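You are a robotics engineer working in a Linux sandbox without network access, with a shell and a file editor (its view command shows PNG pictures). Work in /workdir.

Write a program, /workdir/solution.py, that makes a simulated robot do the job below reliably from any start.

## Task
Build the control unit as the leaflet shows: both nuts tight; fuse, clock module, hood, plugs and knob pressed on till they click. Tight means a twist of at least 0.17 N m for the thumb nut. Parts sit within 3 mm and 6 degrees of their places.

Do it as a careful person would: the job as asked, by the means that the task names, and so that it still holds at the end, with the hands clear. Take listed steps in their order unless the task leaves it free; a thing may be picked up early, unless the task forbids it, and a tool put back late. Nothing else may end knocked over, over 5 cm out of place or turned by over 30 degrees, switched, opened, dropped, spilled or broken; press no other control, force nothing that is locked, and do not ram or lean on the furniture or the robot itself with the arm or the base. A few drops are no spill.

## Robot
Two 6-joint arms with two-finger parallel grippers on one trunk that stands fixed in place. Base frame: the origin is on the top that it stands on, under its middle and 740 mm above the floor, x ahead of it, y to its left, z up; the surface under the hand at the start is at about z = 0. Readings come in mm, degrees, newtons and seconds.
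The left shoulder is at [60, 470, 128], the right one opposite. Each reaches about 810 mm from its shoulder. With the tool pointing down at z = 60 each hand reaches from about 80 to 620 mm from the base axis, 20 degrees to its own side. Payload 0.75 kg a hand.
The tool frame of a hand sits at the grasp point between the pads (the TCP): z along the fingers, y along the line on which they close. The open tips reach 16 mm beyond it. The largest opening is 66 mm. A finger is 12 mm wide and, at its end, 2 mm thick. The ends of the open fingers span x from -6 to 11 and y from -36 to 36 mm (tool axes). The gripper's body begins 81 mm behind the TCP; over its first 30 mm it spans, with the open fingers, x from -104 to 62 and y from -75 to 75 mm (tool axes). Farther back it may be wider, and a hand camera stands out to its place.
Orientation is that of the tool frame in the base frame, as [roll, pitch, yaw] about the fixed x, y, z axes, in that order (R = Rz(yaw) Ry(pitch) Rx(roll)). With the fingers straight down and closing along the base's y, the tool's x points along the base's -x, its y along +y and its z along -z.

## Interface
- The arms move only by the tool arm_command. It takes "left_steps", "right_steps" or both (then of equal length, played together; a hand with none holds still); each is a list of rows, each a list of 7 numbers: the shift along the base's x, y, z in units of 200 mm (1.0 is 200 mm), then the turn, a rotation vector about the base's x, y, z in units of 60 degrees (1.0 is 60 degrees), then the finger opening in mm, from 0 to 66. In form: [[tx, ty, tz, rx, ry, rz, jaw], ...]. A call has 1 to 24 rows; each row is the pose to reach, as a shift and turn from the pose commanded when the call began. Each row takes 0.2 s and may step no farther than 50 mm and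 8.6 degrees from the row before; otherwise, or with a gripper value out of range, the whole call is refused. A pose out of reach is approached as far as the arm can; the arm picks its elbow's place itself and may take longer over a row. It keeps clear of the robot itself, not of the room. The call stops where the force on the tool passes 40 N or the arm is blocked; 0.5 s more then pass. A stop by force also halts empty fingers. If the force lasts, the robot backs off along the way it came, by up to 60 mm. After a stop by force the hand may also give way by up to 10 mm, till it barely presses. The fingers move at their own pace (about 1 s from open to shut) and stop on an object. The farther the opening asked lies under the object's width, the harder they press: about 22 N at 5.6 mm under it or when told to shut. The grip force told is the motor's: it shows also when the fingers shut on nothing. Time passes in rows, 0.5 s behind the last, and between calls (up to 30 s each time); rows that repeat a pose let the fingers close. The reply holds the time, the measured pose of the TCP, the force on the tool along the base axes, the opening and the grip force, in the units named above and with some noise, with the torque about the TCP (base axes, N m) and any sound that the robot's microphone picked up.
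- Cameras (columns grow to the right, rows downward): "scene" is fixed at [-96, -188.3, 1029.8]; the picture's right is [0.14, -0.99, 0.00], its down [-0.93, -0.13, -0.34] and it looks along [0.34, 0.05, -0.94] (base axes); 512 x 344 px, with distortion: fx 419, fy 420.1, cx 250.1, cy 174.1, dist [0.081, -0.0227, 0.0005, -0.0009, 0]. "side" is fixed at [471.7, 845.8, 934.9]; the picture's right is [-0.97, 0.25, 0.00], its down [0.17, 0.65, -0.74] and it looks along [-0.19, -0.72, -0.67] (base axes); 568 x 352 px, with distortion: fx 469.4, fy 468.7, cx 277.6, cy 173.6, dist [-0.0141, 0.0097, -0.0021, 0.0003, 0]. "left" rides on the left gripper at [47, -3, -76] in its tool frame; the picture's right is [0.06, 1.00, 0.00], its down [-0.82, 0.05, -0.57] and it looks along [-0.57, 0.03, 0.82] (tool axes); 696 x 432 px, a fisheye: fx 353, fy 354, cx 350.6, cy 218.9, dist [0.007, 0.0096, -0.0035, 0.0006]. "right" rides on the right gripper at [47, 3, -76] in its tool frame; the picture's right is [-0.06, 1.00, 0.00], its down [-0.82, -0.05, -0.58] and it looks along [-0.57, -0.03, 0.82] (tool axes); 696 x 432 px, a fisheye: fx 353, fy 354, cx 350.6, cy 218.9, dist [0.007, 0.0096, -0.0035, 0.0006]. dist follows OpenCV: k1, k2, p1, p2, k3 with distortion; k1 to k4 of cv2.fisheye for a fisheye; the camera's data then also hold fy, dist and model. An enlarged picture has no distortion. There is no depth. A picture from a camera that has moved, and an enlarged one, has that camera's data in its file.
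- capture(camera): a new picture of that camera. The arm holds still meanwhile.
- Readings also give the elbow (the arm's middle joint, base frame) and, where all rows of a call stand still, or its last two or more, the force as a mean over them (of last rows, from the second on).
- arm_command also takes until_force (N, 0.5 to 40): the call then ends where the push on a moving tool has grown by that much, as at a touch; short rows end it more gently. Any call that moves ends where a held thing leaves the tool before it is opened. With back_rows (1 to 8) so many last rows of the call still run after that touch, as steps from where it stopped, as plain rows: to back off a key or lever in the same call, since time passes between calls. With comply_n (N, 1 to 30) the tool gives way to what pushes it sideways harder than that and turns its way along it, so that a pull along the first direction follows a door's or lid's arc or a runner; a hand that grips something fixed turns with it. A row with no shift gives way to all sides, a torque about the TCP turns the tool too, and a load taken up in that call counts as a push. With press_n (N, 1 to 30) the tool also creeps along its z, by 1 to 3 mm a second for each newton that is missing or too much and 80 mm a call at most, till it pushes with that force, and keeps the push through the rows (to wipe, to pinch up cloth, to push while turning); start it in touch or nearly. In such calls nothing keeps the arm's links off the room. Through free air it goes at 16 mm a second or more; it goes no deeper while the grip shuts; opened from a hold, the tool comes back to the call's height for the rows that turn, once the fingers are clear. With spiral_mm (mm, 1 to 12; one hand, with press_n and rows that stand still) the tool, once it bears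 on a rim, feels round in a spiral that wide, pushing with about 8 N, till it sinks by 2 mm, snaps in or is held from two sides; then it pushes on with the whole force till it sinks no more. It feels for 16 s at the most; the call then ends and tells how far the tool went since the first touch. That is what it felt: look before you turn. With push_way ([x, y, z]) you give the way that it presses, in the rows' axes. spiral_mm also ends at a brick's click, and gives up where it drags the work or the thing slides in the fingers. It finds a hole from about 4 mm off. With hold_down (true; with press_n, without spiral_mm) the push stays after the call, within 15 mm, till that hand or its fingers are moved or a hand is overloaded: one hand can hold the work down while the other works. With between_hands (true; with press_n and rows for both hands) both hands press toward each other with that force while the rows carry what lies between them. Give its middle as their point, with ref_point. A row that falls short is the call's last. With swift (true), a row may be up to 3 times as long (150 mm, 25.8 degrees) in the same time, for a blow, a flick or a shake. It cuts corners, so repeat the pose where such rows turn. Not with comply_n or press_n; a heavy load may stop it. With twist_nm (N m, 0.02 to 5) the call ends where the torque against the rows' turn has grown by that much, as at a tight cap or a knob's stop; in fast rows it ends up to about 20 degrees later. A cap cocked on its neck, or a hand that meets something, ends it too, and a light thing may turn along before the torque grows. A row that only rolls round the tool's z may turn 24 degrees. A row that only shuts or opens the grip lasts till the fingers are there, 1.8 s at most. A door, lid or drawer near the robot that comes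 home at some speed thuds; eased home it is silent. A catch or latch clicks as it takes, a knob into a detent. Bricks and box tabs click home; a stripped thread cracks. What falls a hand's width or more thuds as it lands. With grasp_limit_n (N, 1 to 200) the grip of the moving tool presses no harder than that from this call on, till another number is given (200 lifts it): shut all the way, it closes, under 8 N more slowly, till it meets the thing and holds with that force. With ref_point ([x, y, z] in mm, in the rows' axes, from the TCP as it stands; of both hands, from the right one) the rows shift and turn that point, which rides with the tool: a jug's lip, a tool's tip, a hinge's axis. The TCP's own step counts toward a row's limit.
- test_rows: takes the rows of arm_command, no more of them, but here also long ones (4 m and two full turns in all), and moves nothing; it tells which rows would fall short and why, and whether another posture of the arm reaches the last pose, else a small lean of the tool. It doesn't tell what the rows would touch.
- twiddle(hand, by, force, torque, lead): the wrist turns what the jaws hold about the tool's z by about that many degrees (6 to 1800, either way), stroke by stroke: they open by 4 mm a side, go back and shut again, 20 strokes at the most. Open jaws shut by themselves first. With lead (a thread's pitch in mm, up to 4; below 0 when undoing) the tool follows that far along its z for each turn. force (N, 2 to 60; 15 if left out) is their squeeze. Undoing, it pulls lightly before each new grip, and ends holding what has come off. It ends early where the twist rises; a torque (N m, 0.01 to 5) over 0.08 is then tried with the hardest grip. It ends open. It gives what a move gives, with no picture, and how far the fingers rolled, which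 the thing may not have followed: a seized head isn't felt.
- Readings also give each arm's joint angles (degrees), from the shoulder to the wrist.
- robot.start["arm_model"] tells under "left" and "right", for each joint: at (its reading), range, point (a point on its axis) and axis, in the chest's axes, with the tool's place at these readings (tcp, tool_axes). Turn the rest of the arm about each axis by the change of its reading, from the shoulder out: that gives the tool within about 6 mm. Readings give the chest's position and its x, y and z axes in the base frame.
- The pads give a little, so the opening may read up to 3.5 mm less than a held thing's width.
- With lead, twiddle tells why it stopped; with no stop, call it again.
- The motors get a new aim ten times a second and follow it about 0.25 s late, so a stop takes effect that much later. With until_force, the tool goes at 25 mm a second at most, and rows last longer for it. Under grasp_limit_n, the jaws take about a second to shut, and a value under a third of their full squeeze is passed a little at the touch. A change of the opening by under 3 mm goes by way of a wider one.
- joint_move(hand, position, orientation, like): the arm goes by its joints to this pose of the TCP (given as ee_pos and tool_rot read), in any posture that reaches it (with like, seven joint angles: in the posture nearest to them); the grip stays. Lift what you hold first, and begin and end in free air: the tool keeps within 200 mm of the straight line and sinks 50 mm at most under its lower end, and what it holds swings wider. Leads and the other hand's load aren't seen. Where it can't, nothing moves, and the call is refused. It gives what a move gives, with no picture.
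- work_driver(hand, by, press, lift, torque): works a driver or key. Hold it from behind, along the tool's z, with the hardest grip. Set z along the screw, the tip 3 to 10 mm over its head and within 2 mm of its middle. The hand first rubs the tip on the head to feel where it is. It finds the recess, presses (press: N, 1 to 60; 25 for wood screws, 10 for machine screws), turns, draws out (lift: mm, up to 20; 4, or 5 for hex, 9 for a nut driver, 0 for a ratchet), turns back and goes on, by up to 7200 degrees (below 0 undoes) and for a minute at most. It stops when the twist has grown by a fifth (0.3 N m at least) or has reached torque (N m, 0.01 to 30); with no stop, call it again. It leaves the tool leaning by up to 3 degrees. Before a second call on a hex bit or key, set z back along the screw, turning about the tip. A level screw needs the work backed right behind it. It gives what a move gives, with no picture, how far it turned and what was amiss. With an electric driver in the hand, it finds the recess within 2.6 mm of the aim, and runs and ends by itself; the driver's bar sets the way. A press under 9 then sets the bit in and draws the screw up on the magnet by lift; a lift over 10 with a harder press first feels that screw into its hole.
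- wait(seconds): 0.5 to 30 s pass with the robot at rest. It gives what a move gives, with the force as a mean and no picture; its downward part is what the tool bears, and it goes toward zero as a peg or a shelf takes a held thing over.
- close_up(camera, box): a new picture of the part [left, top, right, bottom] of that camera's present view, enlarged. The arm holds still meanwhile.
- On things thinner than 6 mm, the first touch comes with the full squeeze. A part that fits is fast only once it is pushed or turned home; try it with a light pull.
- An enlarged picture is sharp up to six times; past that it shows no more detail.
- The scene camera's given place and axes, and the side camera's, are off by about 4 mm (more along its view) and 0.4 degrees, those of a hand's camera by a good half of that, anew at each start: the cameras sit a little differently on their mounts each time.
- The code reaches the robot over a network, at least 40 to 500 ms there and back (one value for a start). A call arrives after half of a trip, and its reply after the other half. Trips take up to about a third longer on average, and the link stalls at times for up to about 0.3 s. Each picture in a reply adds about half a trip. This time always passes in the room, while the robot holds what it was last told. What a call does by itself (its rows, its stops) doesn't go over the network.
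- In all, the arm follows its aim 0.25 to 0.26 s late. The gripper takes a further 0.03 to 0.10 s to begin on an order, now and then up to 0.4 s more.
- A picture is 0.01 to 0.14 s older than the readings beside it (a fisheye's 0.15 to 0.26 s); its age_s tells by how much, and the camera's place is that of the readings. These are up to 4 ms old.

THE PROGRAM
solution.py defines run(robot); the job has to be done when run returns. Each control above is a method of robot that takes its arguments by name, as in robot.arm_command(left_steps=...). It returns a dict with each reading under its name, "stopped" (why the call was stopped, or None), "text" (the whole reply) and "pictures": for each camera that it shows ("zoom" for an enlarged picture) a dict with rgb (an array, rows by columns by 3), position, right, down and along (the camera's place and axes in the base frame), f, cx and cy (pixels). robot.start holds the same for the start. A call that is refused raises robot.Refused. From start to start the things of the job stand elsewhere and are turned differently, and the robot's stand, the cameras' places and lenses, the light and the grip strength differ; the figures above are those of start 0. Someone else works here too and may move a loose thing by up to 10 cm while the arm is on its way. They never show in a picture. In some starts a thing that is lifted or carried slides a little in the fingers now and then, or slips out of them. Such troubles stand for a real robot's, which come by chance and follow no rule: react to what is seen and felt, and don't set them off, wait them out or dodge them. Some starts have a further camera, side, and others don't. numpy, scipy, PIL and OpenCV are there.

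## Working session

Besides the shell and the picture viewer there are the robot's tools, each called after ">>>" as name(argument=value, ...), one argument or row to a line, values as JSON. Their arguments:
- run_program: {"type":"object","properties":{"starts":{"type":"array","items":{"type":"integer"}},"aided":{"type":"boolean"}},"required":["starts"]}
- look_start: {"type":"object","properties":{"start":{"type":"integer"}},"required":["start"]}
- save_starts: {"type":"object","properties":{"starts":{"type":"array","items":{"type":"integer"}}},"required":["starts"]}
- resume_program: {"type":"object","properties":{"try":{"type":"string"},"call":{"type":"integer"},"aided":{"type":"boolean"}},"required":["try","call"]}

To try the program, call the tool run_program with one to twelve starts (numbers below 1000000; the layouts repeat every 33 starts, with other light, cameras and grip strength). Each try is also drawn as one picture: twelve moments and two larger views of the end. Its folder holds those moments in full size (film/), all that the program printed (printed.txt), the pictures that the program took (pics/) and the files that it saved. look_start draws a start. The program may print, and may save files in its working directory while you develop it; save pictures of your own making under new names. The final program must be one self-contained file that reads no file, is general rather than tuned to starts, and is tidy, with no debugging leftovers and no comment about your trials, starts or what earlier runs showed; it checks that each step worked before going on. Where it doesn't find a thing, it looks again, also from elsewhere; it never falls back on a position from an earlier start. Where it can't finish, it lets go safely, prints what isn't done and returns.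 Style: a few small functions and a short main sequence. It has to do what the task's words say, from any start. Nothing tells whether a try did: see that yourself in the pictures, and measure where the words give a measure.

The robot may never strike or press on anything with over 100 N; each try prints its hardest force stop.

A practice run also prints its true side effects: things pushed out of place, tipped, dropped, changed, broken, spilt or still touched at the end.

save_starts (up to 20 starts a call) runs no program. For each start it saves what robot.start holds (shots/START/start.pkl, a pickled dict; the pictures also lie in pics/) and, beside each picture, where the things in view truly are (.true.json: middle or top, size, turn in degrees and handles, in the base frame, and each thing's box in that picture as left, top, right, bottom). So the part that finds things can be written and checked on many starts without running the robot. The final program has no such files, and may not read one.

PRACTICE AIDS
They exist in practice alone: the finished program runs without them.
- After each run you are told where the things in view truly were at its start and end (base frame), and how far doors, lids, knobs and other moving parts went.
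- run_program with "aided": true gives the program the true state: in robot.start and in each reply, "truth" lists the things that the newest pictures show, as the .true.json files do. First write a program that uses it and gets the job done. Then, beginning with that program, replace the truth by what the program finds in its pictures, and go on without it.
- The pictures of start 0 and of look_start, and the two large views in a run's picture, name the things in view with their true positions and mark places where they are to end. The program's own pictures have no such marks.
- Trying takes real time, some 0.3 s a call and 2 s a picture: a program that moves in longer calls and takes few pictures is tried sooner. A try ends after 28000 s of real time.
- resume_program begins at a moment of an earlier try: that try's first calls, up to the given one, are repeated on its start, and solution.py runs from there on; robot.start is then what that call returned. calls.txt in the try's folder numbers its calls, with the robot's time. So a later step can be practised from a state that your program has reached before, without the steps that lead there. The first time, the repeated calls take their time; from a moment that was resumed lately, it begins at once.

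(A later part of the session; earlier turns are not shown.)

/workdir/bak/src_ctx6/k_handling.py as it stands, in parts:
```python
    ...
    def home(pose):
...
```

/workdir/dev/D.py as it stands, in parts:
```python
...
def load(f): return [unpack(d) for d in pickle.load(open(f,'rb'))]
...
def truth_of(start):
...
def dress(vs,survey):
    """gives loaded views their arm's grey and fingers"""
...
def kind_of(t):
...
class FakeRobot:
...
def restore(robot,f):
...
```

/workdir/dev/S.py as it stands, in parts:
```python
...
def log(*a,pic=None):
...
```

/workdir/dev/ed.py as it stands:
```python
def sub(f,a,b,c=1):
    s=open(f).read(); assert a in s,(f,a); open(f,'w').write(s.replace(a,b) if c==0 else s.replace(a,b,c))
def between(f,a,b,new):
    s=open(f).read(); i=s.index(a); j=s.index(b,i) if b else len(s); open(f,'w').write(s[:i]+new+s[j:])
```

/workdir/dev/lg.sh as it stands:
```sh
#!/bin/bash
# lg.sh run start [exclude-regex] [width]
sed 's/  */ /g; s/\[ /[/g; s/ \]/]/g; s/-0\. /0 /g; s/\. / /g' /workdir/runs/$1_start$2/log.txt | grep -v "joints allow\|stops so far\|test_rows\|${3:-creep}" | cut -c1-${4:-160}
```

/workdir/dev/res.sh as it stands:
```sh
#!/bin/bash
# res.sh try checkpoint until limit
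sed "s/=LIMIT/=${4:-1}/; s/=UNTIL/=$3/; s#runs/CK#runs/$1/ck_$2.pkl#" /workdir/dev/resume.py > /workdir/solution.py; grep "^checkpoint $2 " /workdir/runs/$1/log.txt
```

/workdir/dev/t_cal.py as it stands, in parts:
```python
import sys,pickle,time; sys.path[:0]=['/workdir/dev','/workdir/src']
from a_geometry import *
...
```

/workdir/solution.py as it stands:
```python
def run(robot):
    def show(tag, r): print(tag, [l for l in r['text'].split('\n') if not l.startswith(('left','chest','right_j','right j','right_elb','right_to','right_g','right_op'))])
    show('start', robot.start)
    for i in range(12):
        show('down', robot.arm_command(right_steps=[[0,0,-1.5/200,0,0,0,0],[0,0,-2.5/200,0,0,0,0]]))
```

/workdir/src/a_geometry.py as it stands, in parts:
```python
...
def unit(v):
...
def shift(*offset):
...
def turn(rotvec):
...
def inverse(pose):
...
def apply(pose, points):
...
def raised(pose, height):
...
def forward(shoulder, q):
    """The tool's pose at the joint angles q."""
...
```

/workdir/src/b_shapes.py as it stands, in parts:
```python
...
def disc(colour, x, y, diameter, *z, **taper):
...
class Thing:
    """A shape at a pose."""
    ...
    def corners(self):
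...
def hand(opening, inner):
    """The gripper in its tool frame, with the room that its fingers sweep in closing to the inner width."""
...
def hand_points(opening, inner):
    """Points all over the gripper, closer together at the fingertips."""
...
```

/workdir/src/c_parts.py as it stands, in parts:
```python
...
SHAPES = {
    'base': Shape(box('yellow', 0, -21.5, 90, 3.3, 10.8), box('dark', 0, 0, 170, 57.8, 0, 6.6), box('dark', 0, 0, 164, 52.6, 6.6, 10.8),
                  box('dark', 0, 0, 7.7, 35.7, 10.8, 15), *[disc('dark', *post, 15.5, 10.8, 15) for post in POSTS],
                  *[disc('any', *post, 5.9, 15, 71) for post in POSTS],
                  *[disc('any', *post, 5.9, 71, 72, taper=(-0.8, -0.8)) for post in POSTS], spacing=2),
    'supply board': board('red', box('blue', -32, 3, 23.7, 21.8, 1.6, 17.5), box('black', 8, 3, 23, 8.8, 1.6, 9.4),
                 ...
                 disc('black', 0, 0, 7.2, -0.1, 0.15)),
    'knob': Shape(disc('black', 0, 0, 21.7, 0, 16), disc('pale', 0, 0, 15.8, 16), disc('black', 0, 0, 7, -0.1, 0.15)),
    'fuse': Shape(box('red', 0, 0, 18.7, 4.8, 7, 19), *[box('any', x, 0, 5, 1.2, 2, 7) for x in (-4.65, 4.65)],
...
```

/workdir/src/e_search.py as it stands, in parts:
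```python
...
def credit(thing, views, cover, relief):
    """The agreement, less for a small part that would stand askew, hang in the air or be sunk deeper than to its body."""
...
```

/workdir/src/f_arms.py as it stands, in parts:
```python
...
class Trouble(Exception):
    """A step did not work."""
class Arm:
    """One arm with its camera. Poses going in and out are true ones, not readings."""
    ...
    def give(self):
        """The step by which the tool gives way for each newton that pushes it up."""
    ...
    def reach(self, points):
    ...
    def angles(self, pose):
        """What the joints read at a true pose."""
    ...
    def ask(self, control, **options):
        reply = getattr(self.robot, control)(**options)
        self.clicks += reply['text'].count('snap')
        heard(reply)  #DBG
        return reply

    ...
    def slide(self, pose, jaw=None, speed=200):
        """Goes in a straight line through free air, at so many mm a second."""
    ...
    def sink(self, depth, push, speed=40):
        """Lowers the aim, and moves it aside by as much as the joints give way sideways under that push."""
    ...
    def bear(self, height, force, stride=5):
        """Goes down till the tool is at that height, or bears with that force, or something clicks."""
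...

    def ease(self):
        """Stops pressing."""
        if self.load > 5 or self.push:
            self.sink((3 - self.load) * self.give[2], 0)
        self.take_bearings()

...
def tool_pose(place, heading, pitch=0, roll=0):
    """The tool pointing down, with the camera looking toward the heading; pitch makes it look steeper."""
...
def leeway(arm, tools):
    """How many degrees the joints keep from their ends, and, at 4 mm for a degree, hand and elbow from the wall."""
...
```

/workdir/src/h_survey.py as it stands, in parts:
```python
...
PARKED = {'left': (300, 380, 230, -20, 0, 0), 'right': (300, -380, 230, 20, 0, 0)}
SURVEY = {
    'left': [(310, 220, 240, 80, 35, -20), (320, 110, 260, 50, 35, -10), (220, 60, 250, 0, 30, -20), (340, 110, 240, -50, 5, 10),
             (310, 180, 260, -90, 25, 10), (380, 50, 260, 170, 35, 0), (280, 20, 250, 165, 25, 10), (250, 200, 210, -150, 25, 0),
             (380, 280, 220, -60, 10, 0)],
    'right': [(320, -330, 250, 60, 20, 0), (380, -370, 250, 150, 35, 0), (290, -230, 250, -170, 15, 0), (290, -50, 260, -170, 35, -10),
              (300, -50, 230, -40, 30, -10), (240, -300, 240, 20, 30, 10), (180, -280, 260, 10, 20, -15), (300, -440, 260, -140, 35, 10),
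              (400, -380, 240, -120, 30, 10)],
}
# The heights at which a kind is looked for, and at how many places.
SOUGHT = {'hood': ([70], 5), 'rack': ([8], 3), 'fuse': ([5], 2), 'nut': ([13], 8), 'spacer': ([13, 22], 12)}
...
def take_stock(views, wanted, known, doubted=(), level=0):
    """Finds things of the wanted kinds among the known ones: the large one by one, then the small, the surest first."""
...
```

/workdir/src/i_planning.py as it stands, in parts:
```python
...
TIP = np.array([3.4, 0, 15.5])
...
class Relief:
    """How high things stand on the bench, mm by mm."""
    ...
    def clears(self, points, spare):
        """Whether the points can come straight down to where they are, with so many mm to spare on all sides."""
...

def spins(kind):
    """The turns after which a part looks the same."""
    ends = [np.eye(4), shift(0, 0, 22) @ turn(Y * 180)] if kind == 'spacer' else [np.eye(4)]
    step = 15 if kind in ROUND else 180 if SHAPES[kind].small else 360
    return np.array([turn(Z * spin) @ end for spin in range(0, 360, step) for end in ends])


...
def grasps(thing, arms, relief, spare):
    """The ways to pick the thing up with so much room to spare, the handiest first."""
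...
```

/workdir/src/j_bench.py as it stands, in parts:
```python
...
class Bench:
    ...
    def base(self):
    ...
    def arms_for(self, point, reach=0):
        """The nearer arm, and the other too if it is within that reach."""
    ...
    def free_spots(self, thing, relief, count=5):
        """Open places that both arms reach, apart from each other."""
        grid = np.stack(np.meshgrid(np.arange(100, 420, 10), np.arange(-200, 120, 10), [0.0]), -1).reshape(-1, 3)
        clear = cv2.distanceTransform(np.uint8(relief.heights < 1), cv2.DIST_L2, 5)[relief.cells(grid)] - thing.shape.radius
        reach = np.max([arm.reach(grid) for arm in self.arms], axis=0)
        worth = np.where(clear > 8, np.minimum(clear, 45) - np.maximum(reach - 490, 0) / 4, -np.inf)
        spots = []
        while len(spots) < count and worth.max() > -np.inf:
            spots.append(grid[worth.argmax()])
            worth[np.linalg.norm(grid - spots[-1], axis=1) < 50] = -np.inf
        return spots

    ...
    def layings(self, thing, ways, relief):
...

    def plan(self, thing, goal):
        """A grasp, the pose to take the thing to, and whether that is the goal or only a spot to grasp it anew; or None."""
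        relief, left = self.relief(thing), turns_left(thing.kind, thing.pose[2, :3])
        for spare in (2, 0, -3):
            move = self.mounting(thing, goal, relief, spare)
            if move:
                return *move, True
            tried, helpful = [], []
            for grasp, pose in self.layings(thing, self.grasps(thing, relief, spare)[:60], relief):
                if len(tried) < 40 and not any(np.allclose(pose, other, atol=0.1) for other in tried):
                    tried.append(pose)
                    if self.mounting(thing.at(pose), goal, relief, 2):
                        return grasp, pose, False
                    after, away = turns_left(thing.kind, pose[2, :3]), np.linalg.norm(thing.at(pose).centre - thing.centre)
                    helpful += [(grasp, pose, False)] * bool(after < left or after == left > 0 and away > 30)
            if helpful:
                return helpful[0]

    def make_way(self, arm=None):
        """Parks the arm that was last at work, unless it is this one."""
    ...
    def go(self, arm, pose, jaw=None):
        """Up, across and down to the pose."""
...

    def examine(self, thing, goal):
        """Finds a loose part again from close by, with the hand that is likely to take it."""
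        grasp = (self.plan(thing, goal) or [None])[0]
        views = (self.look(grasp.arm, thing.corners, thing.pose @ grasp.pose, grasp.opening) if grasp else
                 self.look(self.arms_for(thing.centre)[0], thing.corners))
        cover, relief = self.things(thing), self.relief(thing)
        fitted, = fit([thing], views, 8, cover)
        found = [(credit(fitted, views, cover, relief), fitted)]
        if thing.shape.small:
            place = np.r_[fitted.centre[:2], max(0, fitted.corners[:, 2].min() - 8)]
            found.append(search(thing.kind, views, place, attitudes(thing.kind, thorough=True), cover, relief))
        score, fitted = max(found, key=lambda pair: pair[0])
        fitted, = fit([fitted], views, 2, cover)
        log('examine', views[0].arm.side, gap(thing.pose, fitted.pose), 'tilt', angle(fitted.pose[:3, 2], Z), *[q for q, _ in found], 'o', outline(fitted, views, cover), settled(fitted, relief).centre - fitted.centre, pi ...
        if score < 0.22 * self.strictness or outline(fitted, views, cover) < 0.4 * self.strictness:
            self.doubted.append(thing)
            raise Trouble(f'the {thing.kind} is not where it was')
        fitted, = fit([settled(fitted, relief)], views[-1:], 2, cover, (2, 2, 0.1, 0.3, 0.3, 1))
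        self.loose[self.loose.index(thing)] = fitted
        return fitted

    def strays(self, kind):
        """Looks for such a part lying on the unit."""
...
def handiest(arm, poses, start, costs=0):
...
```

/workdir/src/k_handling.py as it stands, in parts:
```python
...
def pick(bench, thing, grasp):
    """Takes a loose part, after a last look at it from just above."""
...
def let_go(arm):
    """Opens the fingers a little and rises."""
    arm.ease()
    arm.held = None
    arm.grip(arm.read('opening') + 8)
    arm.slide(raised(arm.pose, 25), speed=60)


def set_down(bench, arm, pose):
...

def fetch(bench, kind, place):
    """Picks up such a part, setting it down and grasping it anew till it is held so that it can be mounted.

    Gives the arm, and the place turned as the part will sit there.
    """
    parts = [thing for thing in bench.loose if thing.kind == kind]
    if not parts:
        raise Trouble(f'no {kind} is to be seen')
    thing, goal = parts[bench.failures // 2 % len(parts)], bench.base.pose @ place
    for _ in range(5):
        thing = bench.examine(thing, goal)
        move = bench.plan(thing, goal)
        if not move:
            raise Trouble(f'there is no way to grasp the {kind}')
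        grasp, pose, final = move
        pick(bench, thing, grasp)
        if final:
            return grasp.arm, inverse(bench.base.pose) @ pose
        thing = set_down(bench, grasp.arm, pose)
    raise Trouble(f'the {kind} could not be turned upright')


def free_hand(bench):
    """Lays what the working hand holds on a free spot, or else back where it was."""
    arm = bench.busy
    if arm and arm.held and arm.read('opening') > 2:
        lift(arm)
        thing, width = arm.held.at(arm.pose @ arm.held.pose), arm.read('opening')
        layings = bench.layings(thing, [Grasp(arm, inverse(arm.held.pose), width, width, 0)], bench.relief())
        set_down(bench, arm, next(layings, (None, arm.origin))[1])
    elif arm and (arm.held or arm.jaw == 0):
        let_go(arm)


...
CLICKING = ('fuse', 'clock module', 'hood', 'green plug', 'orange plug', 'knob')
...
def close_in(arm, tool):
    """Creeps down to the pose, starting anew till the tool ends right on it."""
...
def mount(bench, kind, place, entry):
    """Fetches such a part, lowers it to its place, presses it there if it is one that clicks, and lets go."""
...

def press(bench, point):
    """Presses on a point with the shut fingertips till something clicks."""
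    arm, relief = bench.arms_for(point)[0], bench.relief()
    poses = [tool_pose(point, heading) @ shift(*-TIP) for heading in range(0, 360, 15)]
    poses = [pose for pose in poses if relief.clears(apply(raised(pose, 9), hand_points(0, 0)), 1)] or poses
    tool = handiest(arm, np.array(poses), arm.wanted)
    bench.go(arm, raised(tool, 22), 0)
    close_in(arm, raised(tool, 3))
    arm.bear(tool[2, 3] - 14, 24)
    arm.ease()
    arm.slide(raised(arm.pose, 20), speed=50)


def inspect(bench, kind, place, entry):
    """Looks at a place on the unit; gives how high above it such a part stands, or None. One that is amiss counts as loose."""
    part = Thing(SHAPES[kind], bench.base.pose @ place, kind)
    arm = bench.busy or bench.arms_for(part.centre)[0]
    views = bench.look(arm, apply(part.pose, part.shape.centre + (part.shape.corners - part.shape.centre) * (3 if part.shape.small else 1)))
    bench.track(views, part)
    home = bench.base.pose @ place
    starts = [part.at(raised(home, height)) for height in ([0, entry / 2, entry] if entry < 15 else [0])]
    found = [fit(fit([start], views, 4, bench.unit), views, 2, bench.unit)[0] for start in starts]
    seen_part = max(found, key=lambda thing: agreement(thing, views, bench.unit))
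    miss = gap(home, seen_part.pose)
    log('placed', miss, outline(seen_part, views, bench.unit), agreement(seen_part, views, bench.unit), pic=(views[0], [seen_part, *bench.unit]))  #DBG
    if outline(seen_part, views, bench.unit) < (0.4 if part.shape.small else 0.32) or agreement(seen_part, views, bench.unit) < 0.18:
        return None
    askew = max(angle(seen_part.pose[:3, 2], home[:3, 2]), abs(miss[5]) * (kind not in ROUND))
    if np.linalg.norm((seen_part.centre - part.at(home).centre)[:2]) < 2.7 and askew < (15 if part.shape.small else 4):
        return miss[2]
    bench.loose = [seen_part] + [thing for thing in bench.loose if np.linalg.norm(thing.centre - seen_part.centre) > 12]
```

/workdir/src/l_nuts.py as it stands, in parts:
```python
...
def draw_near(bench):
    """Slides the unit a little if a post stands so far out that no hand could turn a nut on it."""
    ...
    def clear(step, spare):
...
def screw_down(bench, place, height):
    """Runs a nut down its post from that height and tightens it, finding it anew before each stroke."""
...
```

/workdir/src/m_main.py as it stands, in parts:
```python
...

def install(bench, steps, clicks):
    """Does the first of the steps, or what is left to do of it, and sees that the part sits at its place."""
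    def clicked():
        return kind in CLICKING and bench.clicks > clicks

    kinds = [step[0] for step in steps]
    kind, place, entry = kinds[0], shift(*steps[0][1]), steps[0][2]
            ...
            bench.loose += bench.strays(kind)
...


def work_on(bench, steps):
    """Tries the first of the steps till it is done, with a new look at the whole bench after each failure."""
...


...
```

View /workdir/pics/m1.png

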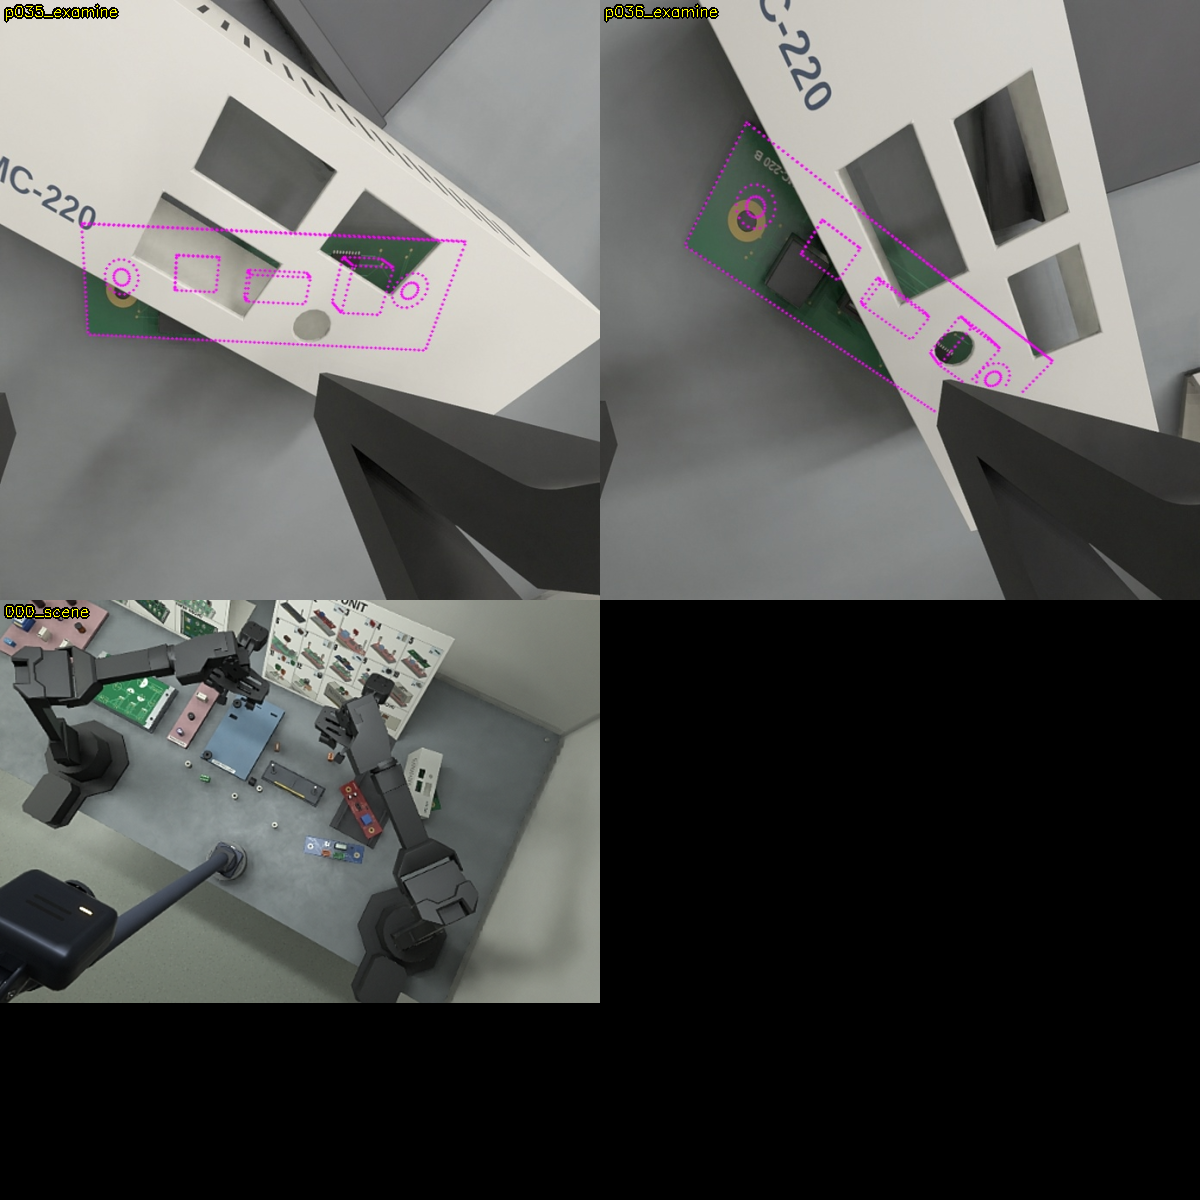

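```bash
cd /workdir; dev/lg.sh 035 39 "creep" 200 | grep -B14 -A12 "pop"; dev/lg.sh 035 34 "creep" 200 | sed -n '25,110p'
```

```text
guide [-0.7 0 0 0 0 0.3] 0.64
 close in 0.85 [0.5 -0.5 0 -0.5 0.3 0.2]
 close in 0.60 [0.5 -0.1 0.1 0.3 -0.1 0.1]
 bear 1.85 [-0.9, 2.2, 6.1] [0.2 0.7]
 bear 1.26 [1.4, 2.7, 3.4] [-0.4 -0.2]
 bear -0.34 [-0.9, 0.1, 8.5] [0 0.4]
in hand [-0.1 -0.1 0.9 0.4 3.7 0.2] 0.84 17.90 [p122]
probe [-0.3 0.8 4.7 -0.1 3.6 -0.] [5.7 5.6] [-0.9, 0.1, 8.5]
 bear 9.92 [0.0, 0.9, 7.9] [-0.2 -0.4]
 ** heard: snap
 bear 6.12 [0.5, 3.5, 12.5] [0.4 0.2]
 bear 5.83 [-0.2, 1.6, 11.9] [-0.1 -0.]
 bear 5.83 [-0.9, 1.5, 18.4] [0.1 -0.1]
home -0.17 [-0.9, 1.5, 18.4]
 ** heard: pop
checkpoint 14 call 1209 clock 1949.90
examine right [0 -0.5 -2.1 -0.7 0.2 -0.1] tilt 0.74 0.64 0.64 o 0.88 [0 0 1.5] [p123]
hover [-0.2 0.7 0 0 0 -0.] 0.75 tilt 0.06 [3.3 0.6 19.5] [p124]
shut [-0.2 -0.8 -0.5 -0.3 -0.4 0.5] 20.70 21.70
in hand [-0.6 0.3 0.7 0.1 -0.8 -0.3] 0.62 20.70 [p125]
track [0.7 -0.2 1.2 0 0.1 -0.4] 0.69 1 0.65 0.65 [p126]
guide [-0.3 0.1 0 0 0 0.] 0.62
 close in 0.85 [-0.6 0.7 1.4 0.2 -0.8 0.2]
 close in 1.33 [-1.3 0.1 1 0.4 -0.1 -0.3]
 close in 1.23 [0.5 1.1 0.7 0 -0.1 -0.3]
 close in 0.49 [0.4 0.1 0.1 0.4 -0.1 -0.]
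 bear -0.49 [0.6, 2.0, 3.5] [-0.1 0.3]
 bear 0.68 [-0.7, 1.2, 5.3] [0.3 -0.5]
down [-0.4 -0.8 -0.8 0 0 -0.3]
examine right [-0.1 -1.8 -5.2 0.4 -1.6 -1.6] tilt 91.57 0.23 0.24 o 0.84 [0 0 2.7] [p10]
hover [-0.1 -0.1 0 0 0 0.] 0.01 tilt 34.98 [0 15.7 18.2] [p11]
TROUBLE fuse: the fuse is not where it was 
survey tray:0.38 foam:0.46 rack:0.57 hood:0.49 logi:0.58 disp:0.39 cloc:0.61 spac:0.56 gree:0.55 spac:0.53 spac:0.52 fuse:0.52 spac:0.51 oran:0.49 nut:0.47 nut:0.42 knob:0.33
examine right [1 0 -2.5 -0.7 1.2 0.] tilt 89.07 0.27 0.63 o 0.82 [0 0 2.1] [p12]
hover [0.7 0.6 0 0 0.1 0.3] 0.73 tilt 44.98 [0 16 20.] [p13]
shut [1.1 -0.7 0.1 0.1 -0.2 0.1] 18.00 18.70
in hand [-0.4 0.4 -0.5 0.5 0.5 0.1] 0.78 18.00 [p14]
track [0.1 0.2 -0.1 0 0 -0.6] -0.07 27 0.57 0.59 [p15]
guide [0 0 0 0 0 0.1] 0.56
 close in 0.47 [0.3 0.5 -0.1 -0.2 0.3 0.9]
 bear 3.61 [-0.3, -1.3, 5.5] [0.2 0.4]
 bear 2.11 [-0.9, 1.0, 7.6] [0.1 0.1]
 bear -0.39 [-1.4, -0.8, 7.4] [0.1 -0.3]
in hand [0.1 0.1 -0.4 0.1 -0.7 0.2] 0.90 18.00 [p16]
probe [0.9 0.6 2.6 -0.2 -0.3 0.9] [4.4 4.4] [-1.4, -0.8, 7.4]
 bear 7.58 [0.4, 1.5, 12.5] [0 0.]
 bear 7.48 [0.7, -0.6, 16.1] [0 0.1]
 bear 7.48 [0.1, -3.1, 21.6] [-0.1 0.]
 bear 7.38 [2.8, 3.7, 26.1] [0 0.1]
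home 1.38 [2.8, 3.7, 26.1]
track [0 -1.6 -0.8 0 0 0.7] -0.90 27 0.54 0.54 [p17]
placed [0.4 0.7 -0.9 -0.3 0.8 0.2] 0.59 0.50 [p18]
 close in 0.66 [0.2 0.6 1.1 0.2 -0.1 -0.2]
 bear 18.00 [-0.3, 0.3, 6.6] [-0.3 -1.]
 bear 18.00 [-1.1, -1.9, 16.4] [0.1 0.3]
 bear 17.90 [-0.4, -0.7, 17.7] [-0.1 0.]
 bear 17.80 [-1.3, -0.4, 25.2] [0 -0.]
TROUBLE fuse: the fuse is not home 
survey tray:0.42 foam:0.45 rack:0.54 hood:0.49 logi:0.56 disp:0.37 cloc:0.61 gree:0.55 spac:0.54 spac:0.52 spac:0.49 spac:0.48 oran:0.48 nut:0.47 nut:0.39 knob:0.31
strays 0.25 0.27 0.24 0.19 0.24 0.19 0.25 0.26 0.26 0.30 0.26 0.30 0.26 0.20
examine right [1.1 4.3 14 21.4 119 30.2] tilt 118.15 0.16 0.23 o 0.48 [0 0 -0.] [p19]
TROUBLE fuse: there is no way to grasp the fuse 
survey tray:0.44 foam:0.47 rack:0.55 hood:0.50 logi:0.55 disp:0.39 cloc:0.59 gree:0.55 spac:0.53 spac:0.50 oran:0.49 spac:0.49 nut:0.49 spac:0.44 nut:0.37 knob:0.31
strays 0.34 0.20 0.26 0.18 0.30 0.14 0.24 0.19 0.29 0.25 0.26 0.19 0.14
examine right [7.2 -6.4 11.6 6 6.3 106.6] tilt 92.39 0.13 0.19 o 0.33 [0 0 0.] [p20]
TROUBLE fuse: there is no way to grasp the fuse 
survey tray:0.38 foam:0.45 rack:0.55 hood:0.49 logi:0.54 disp:0.42 cloc:0.62 spac:0.56 spac:0.54 spac:0.53 spac:0.52 gree:0.50 oran:0.46 nut:0.41 nut:0.36 knob:0.32
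strays 0.20 0.28 0.12 0.18 0.22 0.17 0.30 0.30 0.23 0.23 0.21 0.26 0.29 0.24
examine left [-7.9 1.8 -2.7 -107.8 15.9 114.5] tilt 3.91 0.23 0.37 o 0.59 [0 0 -0.] [p21]
hover [-0.7 -0.5 0 0 0 0.2] 0.62 tilt 0.04 [0 -3.4 25.5] [p22]
shut [-0.2 -0.1 0.2 0 -0.1 0.] 0.10 18.70
TROUBLE fuse: the fingers missed the fuse 
```

```bash
cd /workdir; cat dev/t_inv.py; cat dev/t_cover.py; grep -h "\*\*" runs/03[45]_start*/log.txt | sed 's/[0-9.]\+/N/g' | sort | uniq -c | sort -rn | cut -c1-220 | head -20
```

```text
import sys; sys.path[:0]=['/workdir/dev']
from D import *
import S
def cloud(s,sv):
    f=f'/workdir/data/cloud{s}.pkl'
    if os.path.exists(f): return pickle.load(open(f,'rb'))
    found=[features(v,v.mask) for v in sv]; P=[]
    for i,j in itertools.combinations(range(len(sv)),2):
        a,b=matches(found[i],found[j])
        if len(a)<8: continue
        a=a@sv[i].pose[:3,:3].T; b=b@sv[j].pose[:3,:3].T; n=np.cross(a,b); t=sv[j].eye-sv[i].eye
        depth=(np.cross(t,b)*n).sum(1)/(n*n).sum(1); ok=(abs(unit(n)@t)<0.7)&(np.linalg.norm(n,axis=1)>0.15)&(depth>0)
        P.append((sv[i].eye+depth[:,None]*a)[ok])
    P=np.vstack(P); dump(P,f); return P
WANT=['tray','foam','hood','supply board','logic board','display board','base','rack','fuse','green plug','orange plug','clock module','knob','nut','nut',*['spacer']*4]
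for s in map(int,sys.argv[1:]):
    sv=load(f'/workdir/data/survey{s}.pkl'); dress(sv,sv); W=true_things(s); P=cloud(s,sv); t0=time.time()
    B=Bench(FakeRobot(s)); L=list(leaflets(P)); take_stock.found=[]; F=take_stock(sv,['tray','foam'],B.fixed+L)
    F+=[Thing(SHAPES['jig'], shift(285, t.pose[1, 3], 0)) for t in F if t.kind == 'foam']
    U=take_stock(sv,['base'],B.fixed+L+F)
    K=L+F+U+take_stock(sv,[k for k in WANT if k not in('tray','foam','base')],B.fixed+L+F+U); txt=[]
    for t in K:
        if t.kind in('','leaflet'): continue
        m=[w for w in W if w.kind==t.kind]; sc=t.dbg[0]
        if not m: txt.append('%s?%.2f'%(t.kind[:4],sc)); continue
        w=min(m,key=lambda w:np.linalg.norm(w.centre-t.centre)); d=np.linalg.norm(w.centre-t.centre); a=angle(w.pose[:3,2],t.pose[:3,2])
        if t.kind=='spacer': a=min(a,180-a)
        if t.kind not in ROUND: b=angle(w.pose[:3,0],t.pose[:3,0]); a=max(a,b if t.shape.radius>30 else min(b,180-b))
        txt.append('%s%.2f'%(t.kind[:4],sc)+('' if d<3 and a<12 else '[OFF %.0fmm %.0fdeg]'%(d,a)))
    miss=[k for k in set(WANT) if [t.kind for t in K].count(k)<WANT.count(k)]
    rej=max([(round(q,2),t.kind) for q,t in take_stock.found if not t.dbg[1] and all(np.linalg.norm(t.centre-w.centre)>12 for w in W)]+[(0,'')])
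    print(s,'%.0fs'%(time.time()-t0),' '.join(txt),'MISSING'*bool(miss),miss or '','rej',rej,flush=True)

import sys; sys.path[:0]=['/workdir/dev']
from D import *
R=FakeRobot(0); arms={s:Arm(R,s) for s in('left','right')}
def ext(a,q):
    T=forward(a.shoulder,q); return a.shoulder[1]+300*np.sin(np.radians(q[1]))*np.sin(np.radians(q[0])), apply(T,hand(66,66).corners)[:,1].min()
G=np.stack(np.meshgrid(np.arange(560,20,-40),np.arange(300,-640,-40),[10.],indexing='ij'),-1)[:,:,0]
def cover(S):
    n=0
    for side,sts in S.items():
        a=arms[side]
        for st in sts:
            T=tool_pose(st[:3],*st[3:]); v=View(a.lens,T@a.mount); F=Thing(Solid(hand(70,64).blocks[4:]),T)
            n=n+(v.shows(G)&~F.hides(G.reshape(-1,3),v.eye).reshape(G.shape[:2])&(unit(v.eye-G)[...,2]>0.72))
    return n
new=dict(SURVEY); r=list(SURVEY['right'])
r[1]=(380,-370,250,150,35,0); r[2]=(270,-240,250,-170,15,0); r[7]=(300,-440,260,-140,35,10); new['right']=r
for a,b in zip(cover(SURVEY),cover(new)): print(''.join('%x'%x for x in a),' ',''.join('%x'%x for x in b))
a=arms['right']; qs=[a.angles(tool_pose(st[:3],*st[3:])) for st in [PARKED['right']]+r+[PARKED['right']]]
for p,q in zip(qs,qs[1:]): print(q.round(0),np.round(ext(a,q)),np.min([ext(a,p+t*(q-p)) for t in np.linspace(0,1,21)],axis=0).round(0))
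for s in range(20):
    a=Arm(FakeRobot(s),'right'); p=a.wanted; print(np.min([ext(a,p+t*(qs[0]-p)) for t in np.linspace(0,1,21)],axis=0).round(0),end='')
    115    ** heard: snap
     26    ** stopped in row N (right hand): the torque grew by the amount asked; the commanded pose is now the measured one
     13    ** stopped in row N (left hand): the torque grew by the amount asked; the commanded pose is now the measured one
      7    ** right hand out of reach, approached as far as the arm can: row N (row N: the arm would meet the robot's body; short by N mm and N degrees)
      7    ** right hand out of reach, approached as far as the arm can: row N (row N: the arm is stretched; short by N mm and N degrees)
      3    ** stopped in row N (right hand): the held thing left the tool; the commanded pose is now the measured one
      2    ** left hand out of reach, approached as far as the arm can: row N (row N: joint N at its end (N is at the shoulder); short by N mm and N degrees)
      1    ** heard: snap, snap
      1    ** heard: pop
```

```bash
cd /workdir; cat > /tmp/w/fix1.py <<'E'
import sys; sys.path[:0]=['/workdir/dev']
from ed import *
import os; os.chdir('/workdir/src')
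# 1 knob
sub('c_parts.py',"disc('pale', 0, 0, 15.8, 16), disc('black', 0, 0, 7, -0.1, 0.15))","disc('ivory', 0, 0, 15.8, 16), disc('black', 0, 0, 8.2, -0.1, 0.15))")
sub('j_bench.py','''    def examine(self, thing, goal):
        """Finds a loose part again from close by, with the hand that is likely to take it."""
        grasp = (self.plan(thing, goal) or [None])[0]
''','''    def examine(self, thing, move):
        """Finds a loose part again from close by, with the hand that is to take it in the move planned so far."""
        grasp = move and move[0]
''')
sub('j_bench.py','''cover, relief))
        score, fitted = max(found''','''cover, relief))
        if thing.kind == 'knob':
            flipped, = fit([thing.at(found[-1][1].pose @ end_for_end('knob'))], views, 2, cover)
            found.append((credit(flipped, views, cover, relief), flipped))
        score, fitted = max(found''')
sub('i_planning.py','''def spins(kind):
    """The turns after which a part looks the same."""
    ends = [np.eye(4), shift(0, 0, 22) @ turn(Y * 180)] if kind == 'spacer' else [np.eye(4)]
''','''def end_for_end(kind):
    return shift(*2 * SHAPES[kind].centre) @ turn(Y * 180)


def spins(kind):
    """The turns after which a part looks the same."""
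    ends = [np.eye(4), end_for_end(kind)] if kind == 'spacer' else [np.eye(4)]
''')
# 3 pop
sub('f_arms.py',"self.clicks += reply['text'].count('snap')","self.clicks += ('snap' in reply['text']) - ('pop' in reply['text'])  # a catch that lets go again pops")
sub('f_arms.py','''    def ease(self):
        """Stops pressing."""
        if self.load > 5 or self.push:
            self.sink((3 - self.load) * self.give[2], 0)
''','''    def ease(self, force=3):
        """Stops pressing, but for that force."""
        if self.load > force + 2 or self.push:
            self.sink((force - self.load) * self.give[2], 0)
''')
sub('k_handling.py','''    """Opens the fingers a little and rises."""
    arm.ease()
''','''    """Opens the fingers a little and rises."""
    arm.ease(max(3, arm.load / 3))
''')
# 2 unheard click
between('k_handling.py','def press(bench, point):','def inspect(','''def press(bench, part):
    """Presses on the part with the shut fingertips till something clicks; gives how high above its supposed top they end."""
    point = apply(part.pose, [0, 2.5 * (part.kind == 'hood'), part.shape.corners[:, 2].max()])
    arm, relief = bench.arms_for(point)[0], bench.relief()
    poses = [tool_pose(point, heading) @ shift(*-TIP) for heading in range(0, 360, 15)]
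    poses = [pose for pose in poses if relief.clears(apply(raised(pose, 9), hand_points(0, 0)), 1)] or poses
    tool = handiest(arm, np.array(poses), arm.wanted)
    bench.go(arm, raised(tool, 22), 0)
    close_in(arm, raised(tool, 3))
    arm.bear(tool[2, 3] - 14, 24)
    felt = arm.pose[2, 3] - tool[2, 3]
    arm.ease()
    arm.slide(raised(arm.pose, 20), speed=50)
    return felt


''')
between('m_main.py','def install(','def work_on(','''def press_home(bench, kind, place, entry, height):
    """Presses on a part that stands so high above its place; tells whether it clicked or, if unheard, is both felt and seen home."""
    clicks = bench.clicks
    felt = height + press(bench, Thing(SHAPES[kind], raised(bench.base.pose @ place, height), kind))
    log('felt', felt, height)  #DBG
    bench.brought = felt > -4 and bench.failures % 2 == 0  # if it is not there, or after two presses in vain, it is looked for anew
    if bench.clicks > clicks:
        return True
    height = inspect(bench, kind, place, entry) if -4 < felt < 5 else None
    return height is not None and height < 1.5


def install(bench, steps, clicks):
    """Does the first of the steps, or what is left to do of it, and sees that the part sits at its place."""
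    def clicked():
        return kind in CLICKING and bench.clicks > clicks

    kinds = [step[0] for step in steps]
    kind, place, entry = kinds[0], shift(*steps[0][1]), steps[0][2]
    height = inspect(bench, kind, place, entry) if bench.brought and not clicked() else None
    if height is None and not clicked() and not bench.threaded:
        if bench.failures and sum(thing.kind == kind for thing in bench.loose) < kinds.count(kind):
            bench.loose += bench.strays(kind)
        if 'nut' in kinds and not bench.failures:
            draw_near(bench)
        mount(bench, kind, place, entry)
        height = None if clicked() else inspect(bench, kind, place, entry)
    if kind == 'nut' and (height is not None or bench.threaded):
        screw_down(bench, place, height or 0)
    elif not clicked():
        if height is None or not (press_home(bench, kind, place, entry, height) if kind in CLICKING else height < 3.2):
            raise Trouble(f'the {kind} is not home')
    bench.unit.append(Thing(SHAPES[kind], bench.base.pose @ place, kind))


''')
sub('m_main.py','''        free_hand(bench)
        bench.make_way()
''','''        free_hand(bench)
        for part in bench.unit[-3:]:
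            if not steps and bench.clicks < len(CLICKING):  # a click is missing; these parts can still be reached
                press(bench, part)
        bench.make_way()
''')
# 4 blockers
sub('j_bench.py','''        """Open places that both arms reach, apart from each other."""
        grid = np.stack(np.meshgrid(np.arange(100, 420, 10), np.arange(-200, 120, 10), [0.0]), -1).reshape(-1, 3)
''','''        """Open places, apart from each other; first those that both arms reach."""
        rightmost = -200 if thing.shape.small else self.arms[1].edge + thing.shape.radius
        grid = np.stack(np.meshgrid(np.arange(100, 420, 10), np.arange(rightmost, 120, 10), [0.0]), -1).reshape(-1, 3)
''')
sub('j_bench.py','''    def plan(self, thing, goal):
''','''    def clearing(self, thing):
        """A grasp and a pose that take the thing well away from where it lies, or None."""
        ways = (self.grasps(thing, self.relief(thing), spare)[:60] for spare in (2, 0, -3))
        return next((move for some in ways for move in self.layings(thing, some, self.relief())), None)

    def in_the_way(self, thing, spare):
        """The loose parts that rise above the thing, over it or within so many mm."""
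        points = apply(raised(thing.pose, 4), thing.shape.edges.points)
        return [other for other in self.loose if other is not thing and not Relief([other]).clears(points, spare)]

    def plan(self, thing, goal):
''')
between('k_handling.py','def fetch(','def free_hand(','''def make_room(bench, things):
    """Lays the first of these loose parts that can be grasped on a free spot."""
    for thing in things:
        move = bench.clearing(thing)
        if move:
            thing = bench.examine(thing, move)
            move = bench.clearing(thing)
        if move:
            pick(bench, thing, move[0])
            set_down(bench, move[0].arm, move[1])
            bench.doubted.clear()
            return


def fetch(bench, kind, place):
    """Picks up such a part, setting it down and grasping it anew till it is held so that it can be mounted.

    Gives the arm, and the place turned as the part will sit there.
    """
    parts = [thing for thing in bench.loose if thing.kind == kind]
    if not parts:
        if bench.failures > 2:  # it may lie under a large part
            make_room(bench, [thing for thing in bench.loose if not thing.shape.small][bench.failures - 3:])
        raise Trouble(f'no {kind} is to be seen')
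    thing, goal = parts[bench.failures // 2 % len(parts)], bench.base.pose @ place
    for _ in range(5):
        move = bench.plan(thing, goal)
        if move or not bench.in_the_way(thing, 0):
            thing = bench.examine(thing, move)
            move = bench.plan(thing, goal)
        if not move:
            make_room(bench, bench.in_the_way(thing, 0) or bench.in_the_way(thing, 30))
            raise Trouble(f'there is no room to grasp the {kind}')
        grasp, pose, final = move
        pick(bench, thing, grasp)
        if final:
            return grasp.arm, inverse(bench.base.pose) @ pose
        thing = set_down(bench, grasp.arm, pose)
    raise Trouble(f'the {kind} could not be turned upright')


''')
# 5 survey
between('h_survey.py','SURVEY = {','# The heights at which','''SURVEY = {
    'left': [(310, 220, 240, 80, 35, -20), (320, 110, 260, 50, 35, -10), (220, 60, 250, 0, 30, -20), (340, 110, 240, -50, 5, 10),
             (310, 180, 260, -90, 25, 10), (380, 50, 260, 170, 35, 0), (280, 20, 250, 165, 25, 10), (370, 190, 230, -160, 25, -20),
             (250, 200, 210, -150, 25, 0), (270, 230, 220, -100, 25, -10), (330, 360, 230, -150, 15, -10), (380, 280, 220, -60, 10, 0)],
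    'right': [(320, -330, 250, 60, 20, 0), (380, -370, 250, 150, 35, 0), (390, -420, 250, 140, 20, 20), (290, -230, 250, -170, 15, 0),
              (290, -50, 260, -170, 35, -10), (300, -50, 230, -40, 30, -10), (240, -300, 240, 20, 30, 10), (180, -280, 260, 10, 20, -15),
              (300, -440, 260, -140, 35, 10), (400, -380, 240, -120, 30, 10)],
}
''')
E
python3 /tmp/w/fix1.py && cat > /tmp/w/t1.py <<'E'
import sys; sys.path[:0]=['/workdir/dev']
from D import *
R=FakeRobot(0); arms={s:Arm(R,s) for s in('left','right')}
for side,a in arms.items():
    for st in SURVEY[side]:
        T=np.array([tool_pose(st[:3]+np.array(o),*st[3:]) for o in itertools.product((-20,20),(-20,20),(-10,10))])
        print(side,st,a.angles(tool_pose(st[:3],*st[3:])).round(0),round(leeway(a,tool_pose(st[:3],*st[3:])),1),leeway(a,T).min().round(1))
    sts=[PARKED[side]]+SURVEY[side]+[PARKED[side]]; qs=[a.angles(tool_pose(st[:3],*st[3:])) for st in sts]
    for p,q in zip(qs,qs[1:]):
        C=np.vstack([apply(forward(a.shoulder,p+t*(q-p)),hand(66,66).corners) for t in np.linspace(0,1,21)])
        print('  path zmin %.0f ymin %.0f ymax %.0f leaflet %.0f'%(C[:,2].min(),C[:,1].min(),C[:,1].max(),(C[:,0]-C[:,2]*0.577)[C[:,2]<290].max()))
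B=restore(None,'runs/035_start32/ck_4.pkl')
t=[t for t in B.loose if t.kind=='logic board'][0]
t0=time.time(); print([o.kind for o in B.in_the_way(t,0)],[o.kind for o in B.in_the_way(t,30)],time.time()-t0)
h=B.in_the_way(t,0)[0]; print(B.free_spots(h,B.relief())); m=B.clearing(h); print(m and (m[0].arm.side,m[0].pose,m[1]),time.time()-t0)
print(SHAPES['spacer'].centre,SHAPES['knob'].centre)
E
python3 /tmp/w/t1.py
```

```text
left (310, 220, 240, 80, 35, -20) [-31. -20. 117. -32.  56. -93.] 41.3 36.5
left (320, 110, 260, 50, 35, -10) [-39.   8.  81. -35.  83. -84.] 42.9 38.8
left (220, 60, 250, 0, 30, -20) [-53.  15.  73. -35.  95. -50.] 30.9 26.3
left (340, 110, 240, -50, 5, 10) [-56.  25.  53.  10. 108.  -4.] 18.1 8.4
left (310, 180, 260, -90, 25, 10) [-60.  15.  68.  22. 113.  34.] 13.0 8.2
left (380, 50, 260, 170, 35, 0) [-63.  19.  66.  28.  75. 125.] 41.7 28.6
left (280, 20, 250, 165, 25, 10) [-70.  13.  73.  16.  72. 121.] 49.3 38.5
left (370, 190, 230, -160, 25, -20) [-56.  17.  72.  30. 102. 112.] 24.3 20.0
left (250, 200, 210, -150, 25, 0) [-69.  -5. 102.  25.  87.  78.] 39.1 35.3
left (270, 230, 220, -100, 25, -10) [-55.   8.  86.  11. 111.  49.] 15.2 11.5
left (330, 360, 230, -150, 15, -10) [-34. -13. 105.  18.  90. 117.] 36.3 32.8
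left (380, 280, 220, -60, 10, 0) [-33.   8.  82.   5.  99.  27.] 27.0 22.8
  path zmin 198 ymin 198 ymax 463 leaflet 212
  path zmin 215 ymin 75 ymax 395 leaflet 261
  path zmin 225 ymin 2 ymax 271 leaflet 261
  path zmin 210 ymin -17 ymax 171 leaflet 235
  path zmin 219 ymin -17 ymax 200 leaflet 235
  path zmin 231 ymin -24 ymax 200 leaflet 256
  path zmin 229 ymin -41 ymax 142 leaflet 256
  path zmin 204 ymin -41 ymax 234 leaflet 273
  path zmin 195 ymin 55 ymax 265 leaflet 273
  path zmin 195 ymin 63 ymax 265 leaflet 198
  path zmin 199 ymin 65 ymax 420 leaflet 235
  path zmin 204 ymin 149 ymax 420 leaflet 303
  path zmin 204 ymin 149 ymax 463 leaflet 303
right (320, -330, 250, 60, 20, 0) [ 34.  -1.  89.  -9. 110. -28.] 16.4 13.1
right (380, -370, 250, 150, 35, 0) [  35.  -17.  110.  -33.   73. -108.] 10.1 6.6
right (390, -420, 250, 140, 20, 20) [  24.   -2.   93.  -27.   97. -121.] 21.4 19.0
right (290, -230, 250, -170, 15, 0) [  52.  -13.  101.  -10.   81. -137.] 9.4 4.0
right (290, -50, 260, -170, 35, -10) [  72.    6.   84.  -28.   67. -109.] 30.1 24.1
right (300, -50, 230, -40, 30, -10) [ 48.  32.  48.  31. 108.  99.] 18.3 -1.2
right (240, -300, 240, 20, 30, 10) [ 32.  -5.  99.  16. 113.  12.] 12.6 9.5
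right (180, -280, 260, 10, 20, -15) [ 54. -10.  99.   4. 116.  48.] 10.1 6.3
right (300, -440, 260, -140, 35, 10) [ -9. -43. 127.  22.  67. 124.] 10.2 5.2
right (400, -380, 240, -120, 30, 10) [  4. -18. 112.  22.  62. 115.] 18.2 13.2
  path zmin 215 ymin -463 ymax -184 leaflet 228
  path zmin 224 ymin -429 ymax -184 leaflet 271
  path zmin 224 ymin -458 ymax -260 leaflet 287
  path zmin 223 ymin -458 ymax -151 leaflet 287
  path zmin 235 ymin -317 ymax 11 leaflet 183
  path zmin 196 ymin -169 ymax 48 leaflet 287
  path zmin 210 ymin -381 ymax 11 leaflet 290
  path zmin 220 ymin -381 ymax -172 leaflet 223
  path zmin 230 ymin -564 ymax -172 leaflet 186
  path zmin 220 ymin -564 ymax -345 leaflet 302
  path zmin 204 ymin -533 ymax -297 leaflet 302
['hood'] ['hood'] 0.2448267936706543
[array([ 320.  , -536.27,    0.  ]), array([ 370.  , -536.27,    0.  ]), array([ 410.  , -506.27,    0.  ]), array([ 290.  , -496.27,    0.  ])]
('right', array([[-1. ,  0. ,  0. ,  3.4],
       [ 0. ,  1. , -0. , -0. ],
       [ 0. , -0. , -1. , 74.5],
       [ 0. ,  0. ,  0. ,  1. ]]), array([[   0.5 ,   -0.87,    0.  ,  320.  ],
       [   0.87,    0.5 ,    0.  , -536.27],
       [   0.  ,    0.  ,    1.  ,    0.  ],
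       [   0.  ,    0.  ,    0.  ,    1.  ]])) 0.6539263725280762
[ 0.  0. 11.] [0. 0. 8.]
```

```bash
cd /workdir; python3 - <<'E'
import sys; sys.path[:0]=['/workdir/dev']
from ed import *
sub('src/j_bench.py',"self.arms[1].edge + thing.shape.radius\n","self.arms[1].edge + thing.shape.radius + 30\n")
E
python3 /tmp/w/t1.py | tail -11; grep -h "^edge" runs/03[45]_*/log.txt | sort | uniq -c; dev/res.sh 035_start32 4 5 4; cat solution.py
```

```text
  path zmin 204 ymin -533 ymax -297 leaflet 302
['hood'] ['hood'] 0.25841712951660156
[array([ 300.  , -506.27,    0.  ]), array([ 380.  , -506.27,    0.  ])]
('right', array([[-1. ,  0. ,  0. ,  3.4],
       [ 0. ,  1. , -0. , -0. ],
       [ 0. , -0. , -1. , 74.5],
       [ 0. ,  0. ,  0. ,  1. ]]), array([[   1.  ,    0.  ,    0.  ,  300.  ],
       [   0.  ,    1.  ,    0.  , -506.27],
       [   0.  ,    0.  ,    1.  ,    0.  ],
       [   0.  ,    0.  ,    0.  ,    1.  ]])) 0.6830565929412842
[ 0.  0. 11.] [0. 0. 8.]
      2 edge -588
      1 edge -590
      3 edge -634
      5 edge -636
      6 edge -638
      1 edge -640
      2 edge -644
      1 edge -686
      1 edge -692
checkpoint 4 call 347 clock 547.30
import sys; sys.path[:0]=['/workdir/dev']
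import D,S
def run(robot):
    S.DEV_LIMIT=4; S.DEV_UNTIL=5; S.DEV_RESUME='/workdir/runs/035_start32/ck_4.pkl'
    r=D.Counted(robot); r.start=D.FakeRobot(0).start
    S.run(r)
```

```bash
cd /workdir; cat > /tmp/w/t2.py <<'E'
import sys; sys.path[:0]=['/workdir/dev']
from D import *
for r in sorted(glob.glob('/workdir/runs/03[45]_start*')+glob.glob('/workdir/runs/028_start*')):
    if not os.path.exists(r+'/ck_1.pkl'): continue
    s=int(r.split('start')[-1]); B=restore(None,r+'/ck_1.pkl'); sv=load(r+'/survey0.pkl'); dress(sv,sv)
    known=B.fixed+B.furniture+B.unit[:1]+[t for t in B.loose if not t.shape.small]
    known+=take_stock(sv,['supply board'],known)
    take_stock.found=[]
    F=take_stock(sv,['fuse','green plug','orange plug','clock module','knob','nut','nut',*['spacer']*4],known)
    T=[(kind_of(t),np.array(t['centre'])) for t in truth_of(s)]
    txt=[]
    for t in F:
        if t.kind not in('knob','nut'): continue
        k,c=min(T,key=lambda kc:np.linalg.norm(kc[1]-t.centre)); d=np.linalg.norm(c-t.centre)
        txt.append('%s%.2f'%(t.kind,t.dbg[0])+('' if k==t.kind and d<16 else '[WRONG %s %.0f]'%(k,d)))
    alt=[]
    for k,c in T:
        if k in('knob','nut'): alt.append(k+':'+'/'.join('%.2f'%max([q for q,t in take_stock.found if t.kind==kk and np.linalg.norm(t.centre-c)<16]+[0]) for kk in('knob','nut','spacer')))
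    print(r[-11:],*txt,'|',*alt,flush=True)
E
nohup python3 /tmp/w/t2.py > /tmp/w/t2.txt 2>&1 &
```

```text
(no output)
```

>>> resume_program(
  try="035_start32",
  call=347,
)

```text
start 32: the program ran to its end; ended at 759 s after 135 calls; force stops 0; side effects: none; picture: runs/042_start32/film.png
truly, at the start (base frame, mm): control unit base middle [265.0, -50.0, 36.0], turned -90.0 degrees; supply board middle [286.0, -243.0, 22.0], turned 56.0 degrees; logic board middle [438.0, -365.0, 8.0], turned -141.0 degrees; display board middle [158.0, -229.0, 16.0], turned 108.0 degrees; spacer middle [206.0, 21.0, 11.0], turned -95.0 degrees; spacer middle [157.0, 69.0, 11.0], turned 109.0 degrees; spacer middle [174.0, 223.0, 11.0], turned 75.0 degrees; spacer middle [139.0, -62.0, 11.0], turned -94.0 degrees; thumb nut middle [387.0, 192.0, 21.0], turned 177.0 degrees; thumb nut middle [220.0, 189.0, 21.0], turned 40.0 degrees; blade fuse middle [436.0, -128.0, 3.0], turned 35.0 degrees; clock module middle [333.0, 36.0, 9.0], turned -157.0 degrees; terminal plug middle [161.0, 163.0, 13.0], turned 105.0 degrees; terminal plug middle [375.0, -106.0, 13.0], turned 20.0 degrees; control knob middle [215.0, 48.0, 11.0], turned -1.0 degrees; control unit hood middle [406.0, -343.0, 45.0], turned 13.0 degrees
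truly, at the end (base frame, mm): control unit base middle [264.0, -49.0, 36.0], turned -90.0 degrees; supply board middle [265.0, -48.0, 24.0], turned -90.0 degrees; logic board middle [264.0, -49.0, 47.0], turned -90.0 degrees; display board middle [158.0, -229.0, 16.0], turned 108.0 degrees; spacer middle [206.0, 21.0, 11.0], turned -95.0 degrees; spacer middle [267.0, 14.0, 28.0], turned 100.0 degrees; spacer middle [174.0, 223.0, 11.0], turned 75.0 degrees; spacer middle [267.0, -111.0, 28.0], turned -108.0 degrees; thumb nut middle [387.0, 192.0, 21.0], turned 177.0 degrees; thumb nut middle [220.0, 189.0, 21.0], turned 40.0 degrees; blade fuse middle [268.0, -57.0, 28.0], turned 90.0 degrees; clock module middle [333.0, 36.0, 9.0], turned -157.0 degrees; terminal plug middle [161.0, 163.0, 13.0], turned 105.0 degrees; terminal plug middle [375.0, -106.0, 13.0], turned 20.0 degrees; control knob middle [215.0, 48.0, 11.0], turned -1.0 degrees; control unit hood middle [304.0, -508.0, 38.0], turned -1.0 degrees
logic board: there is no room to grasp the logic board
Not done: clock module, spacer, spacer, display board, nut, nut, hood, green plug, orange plug, knob
```

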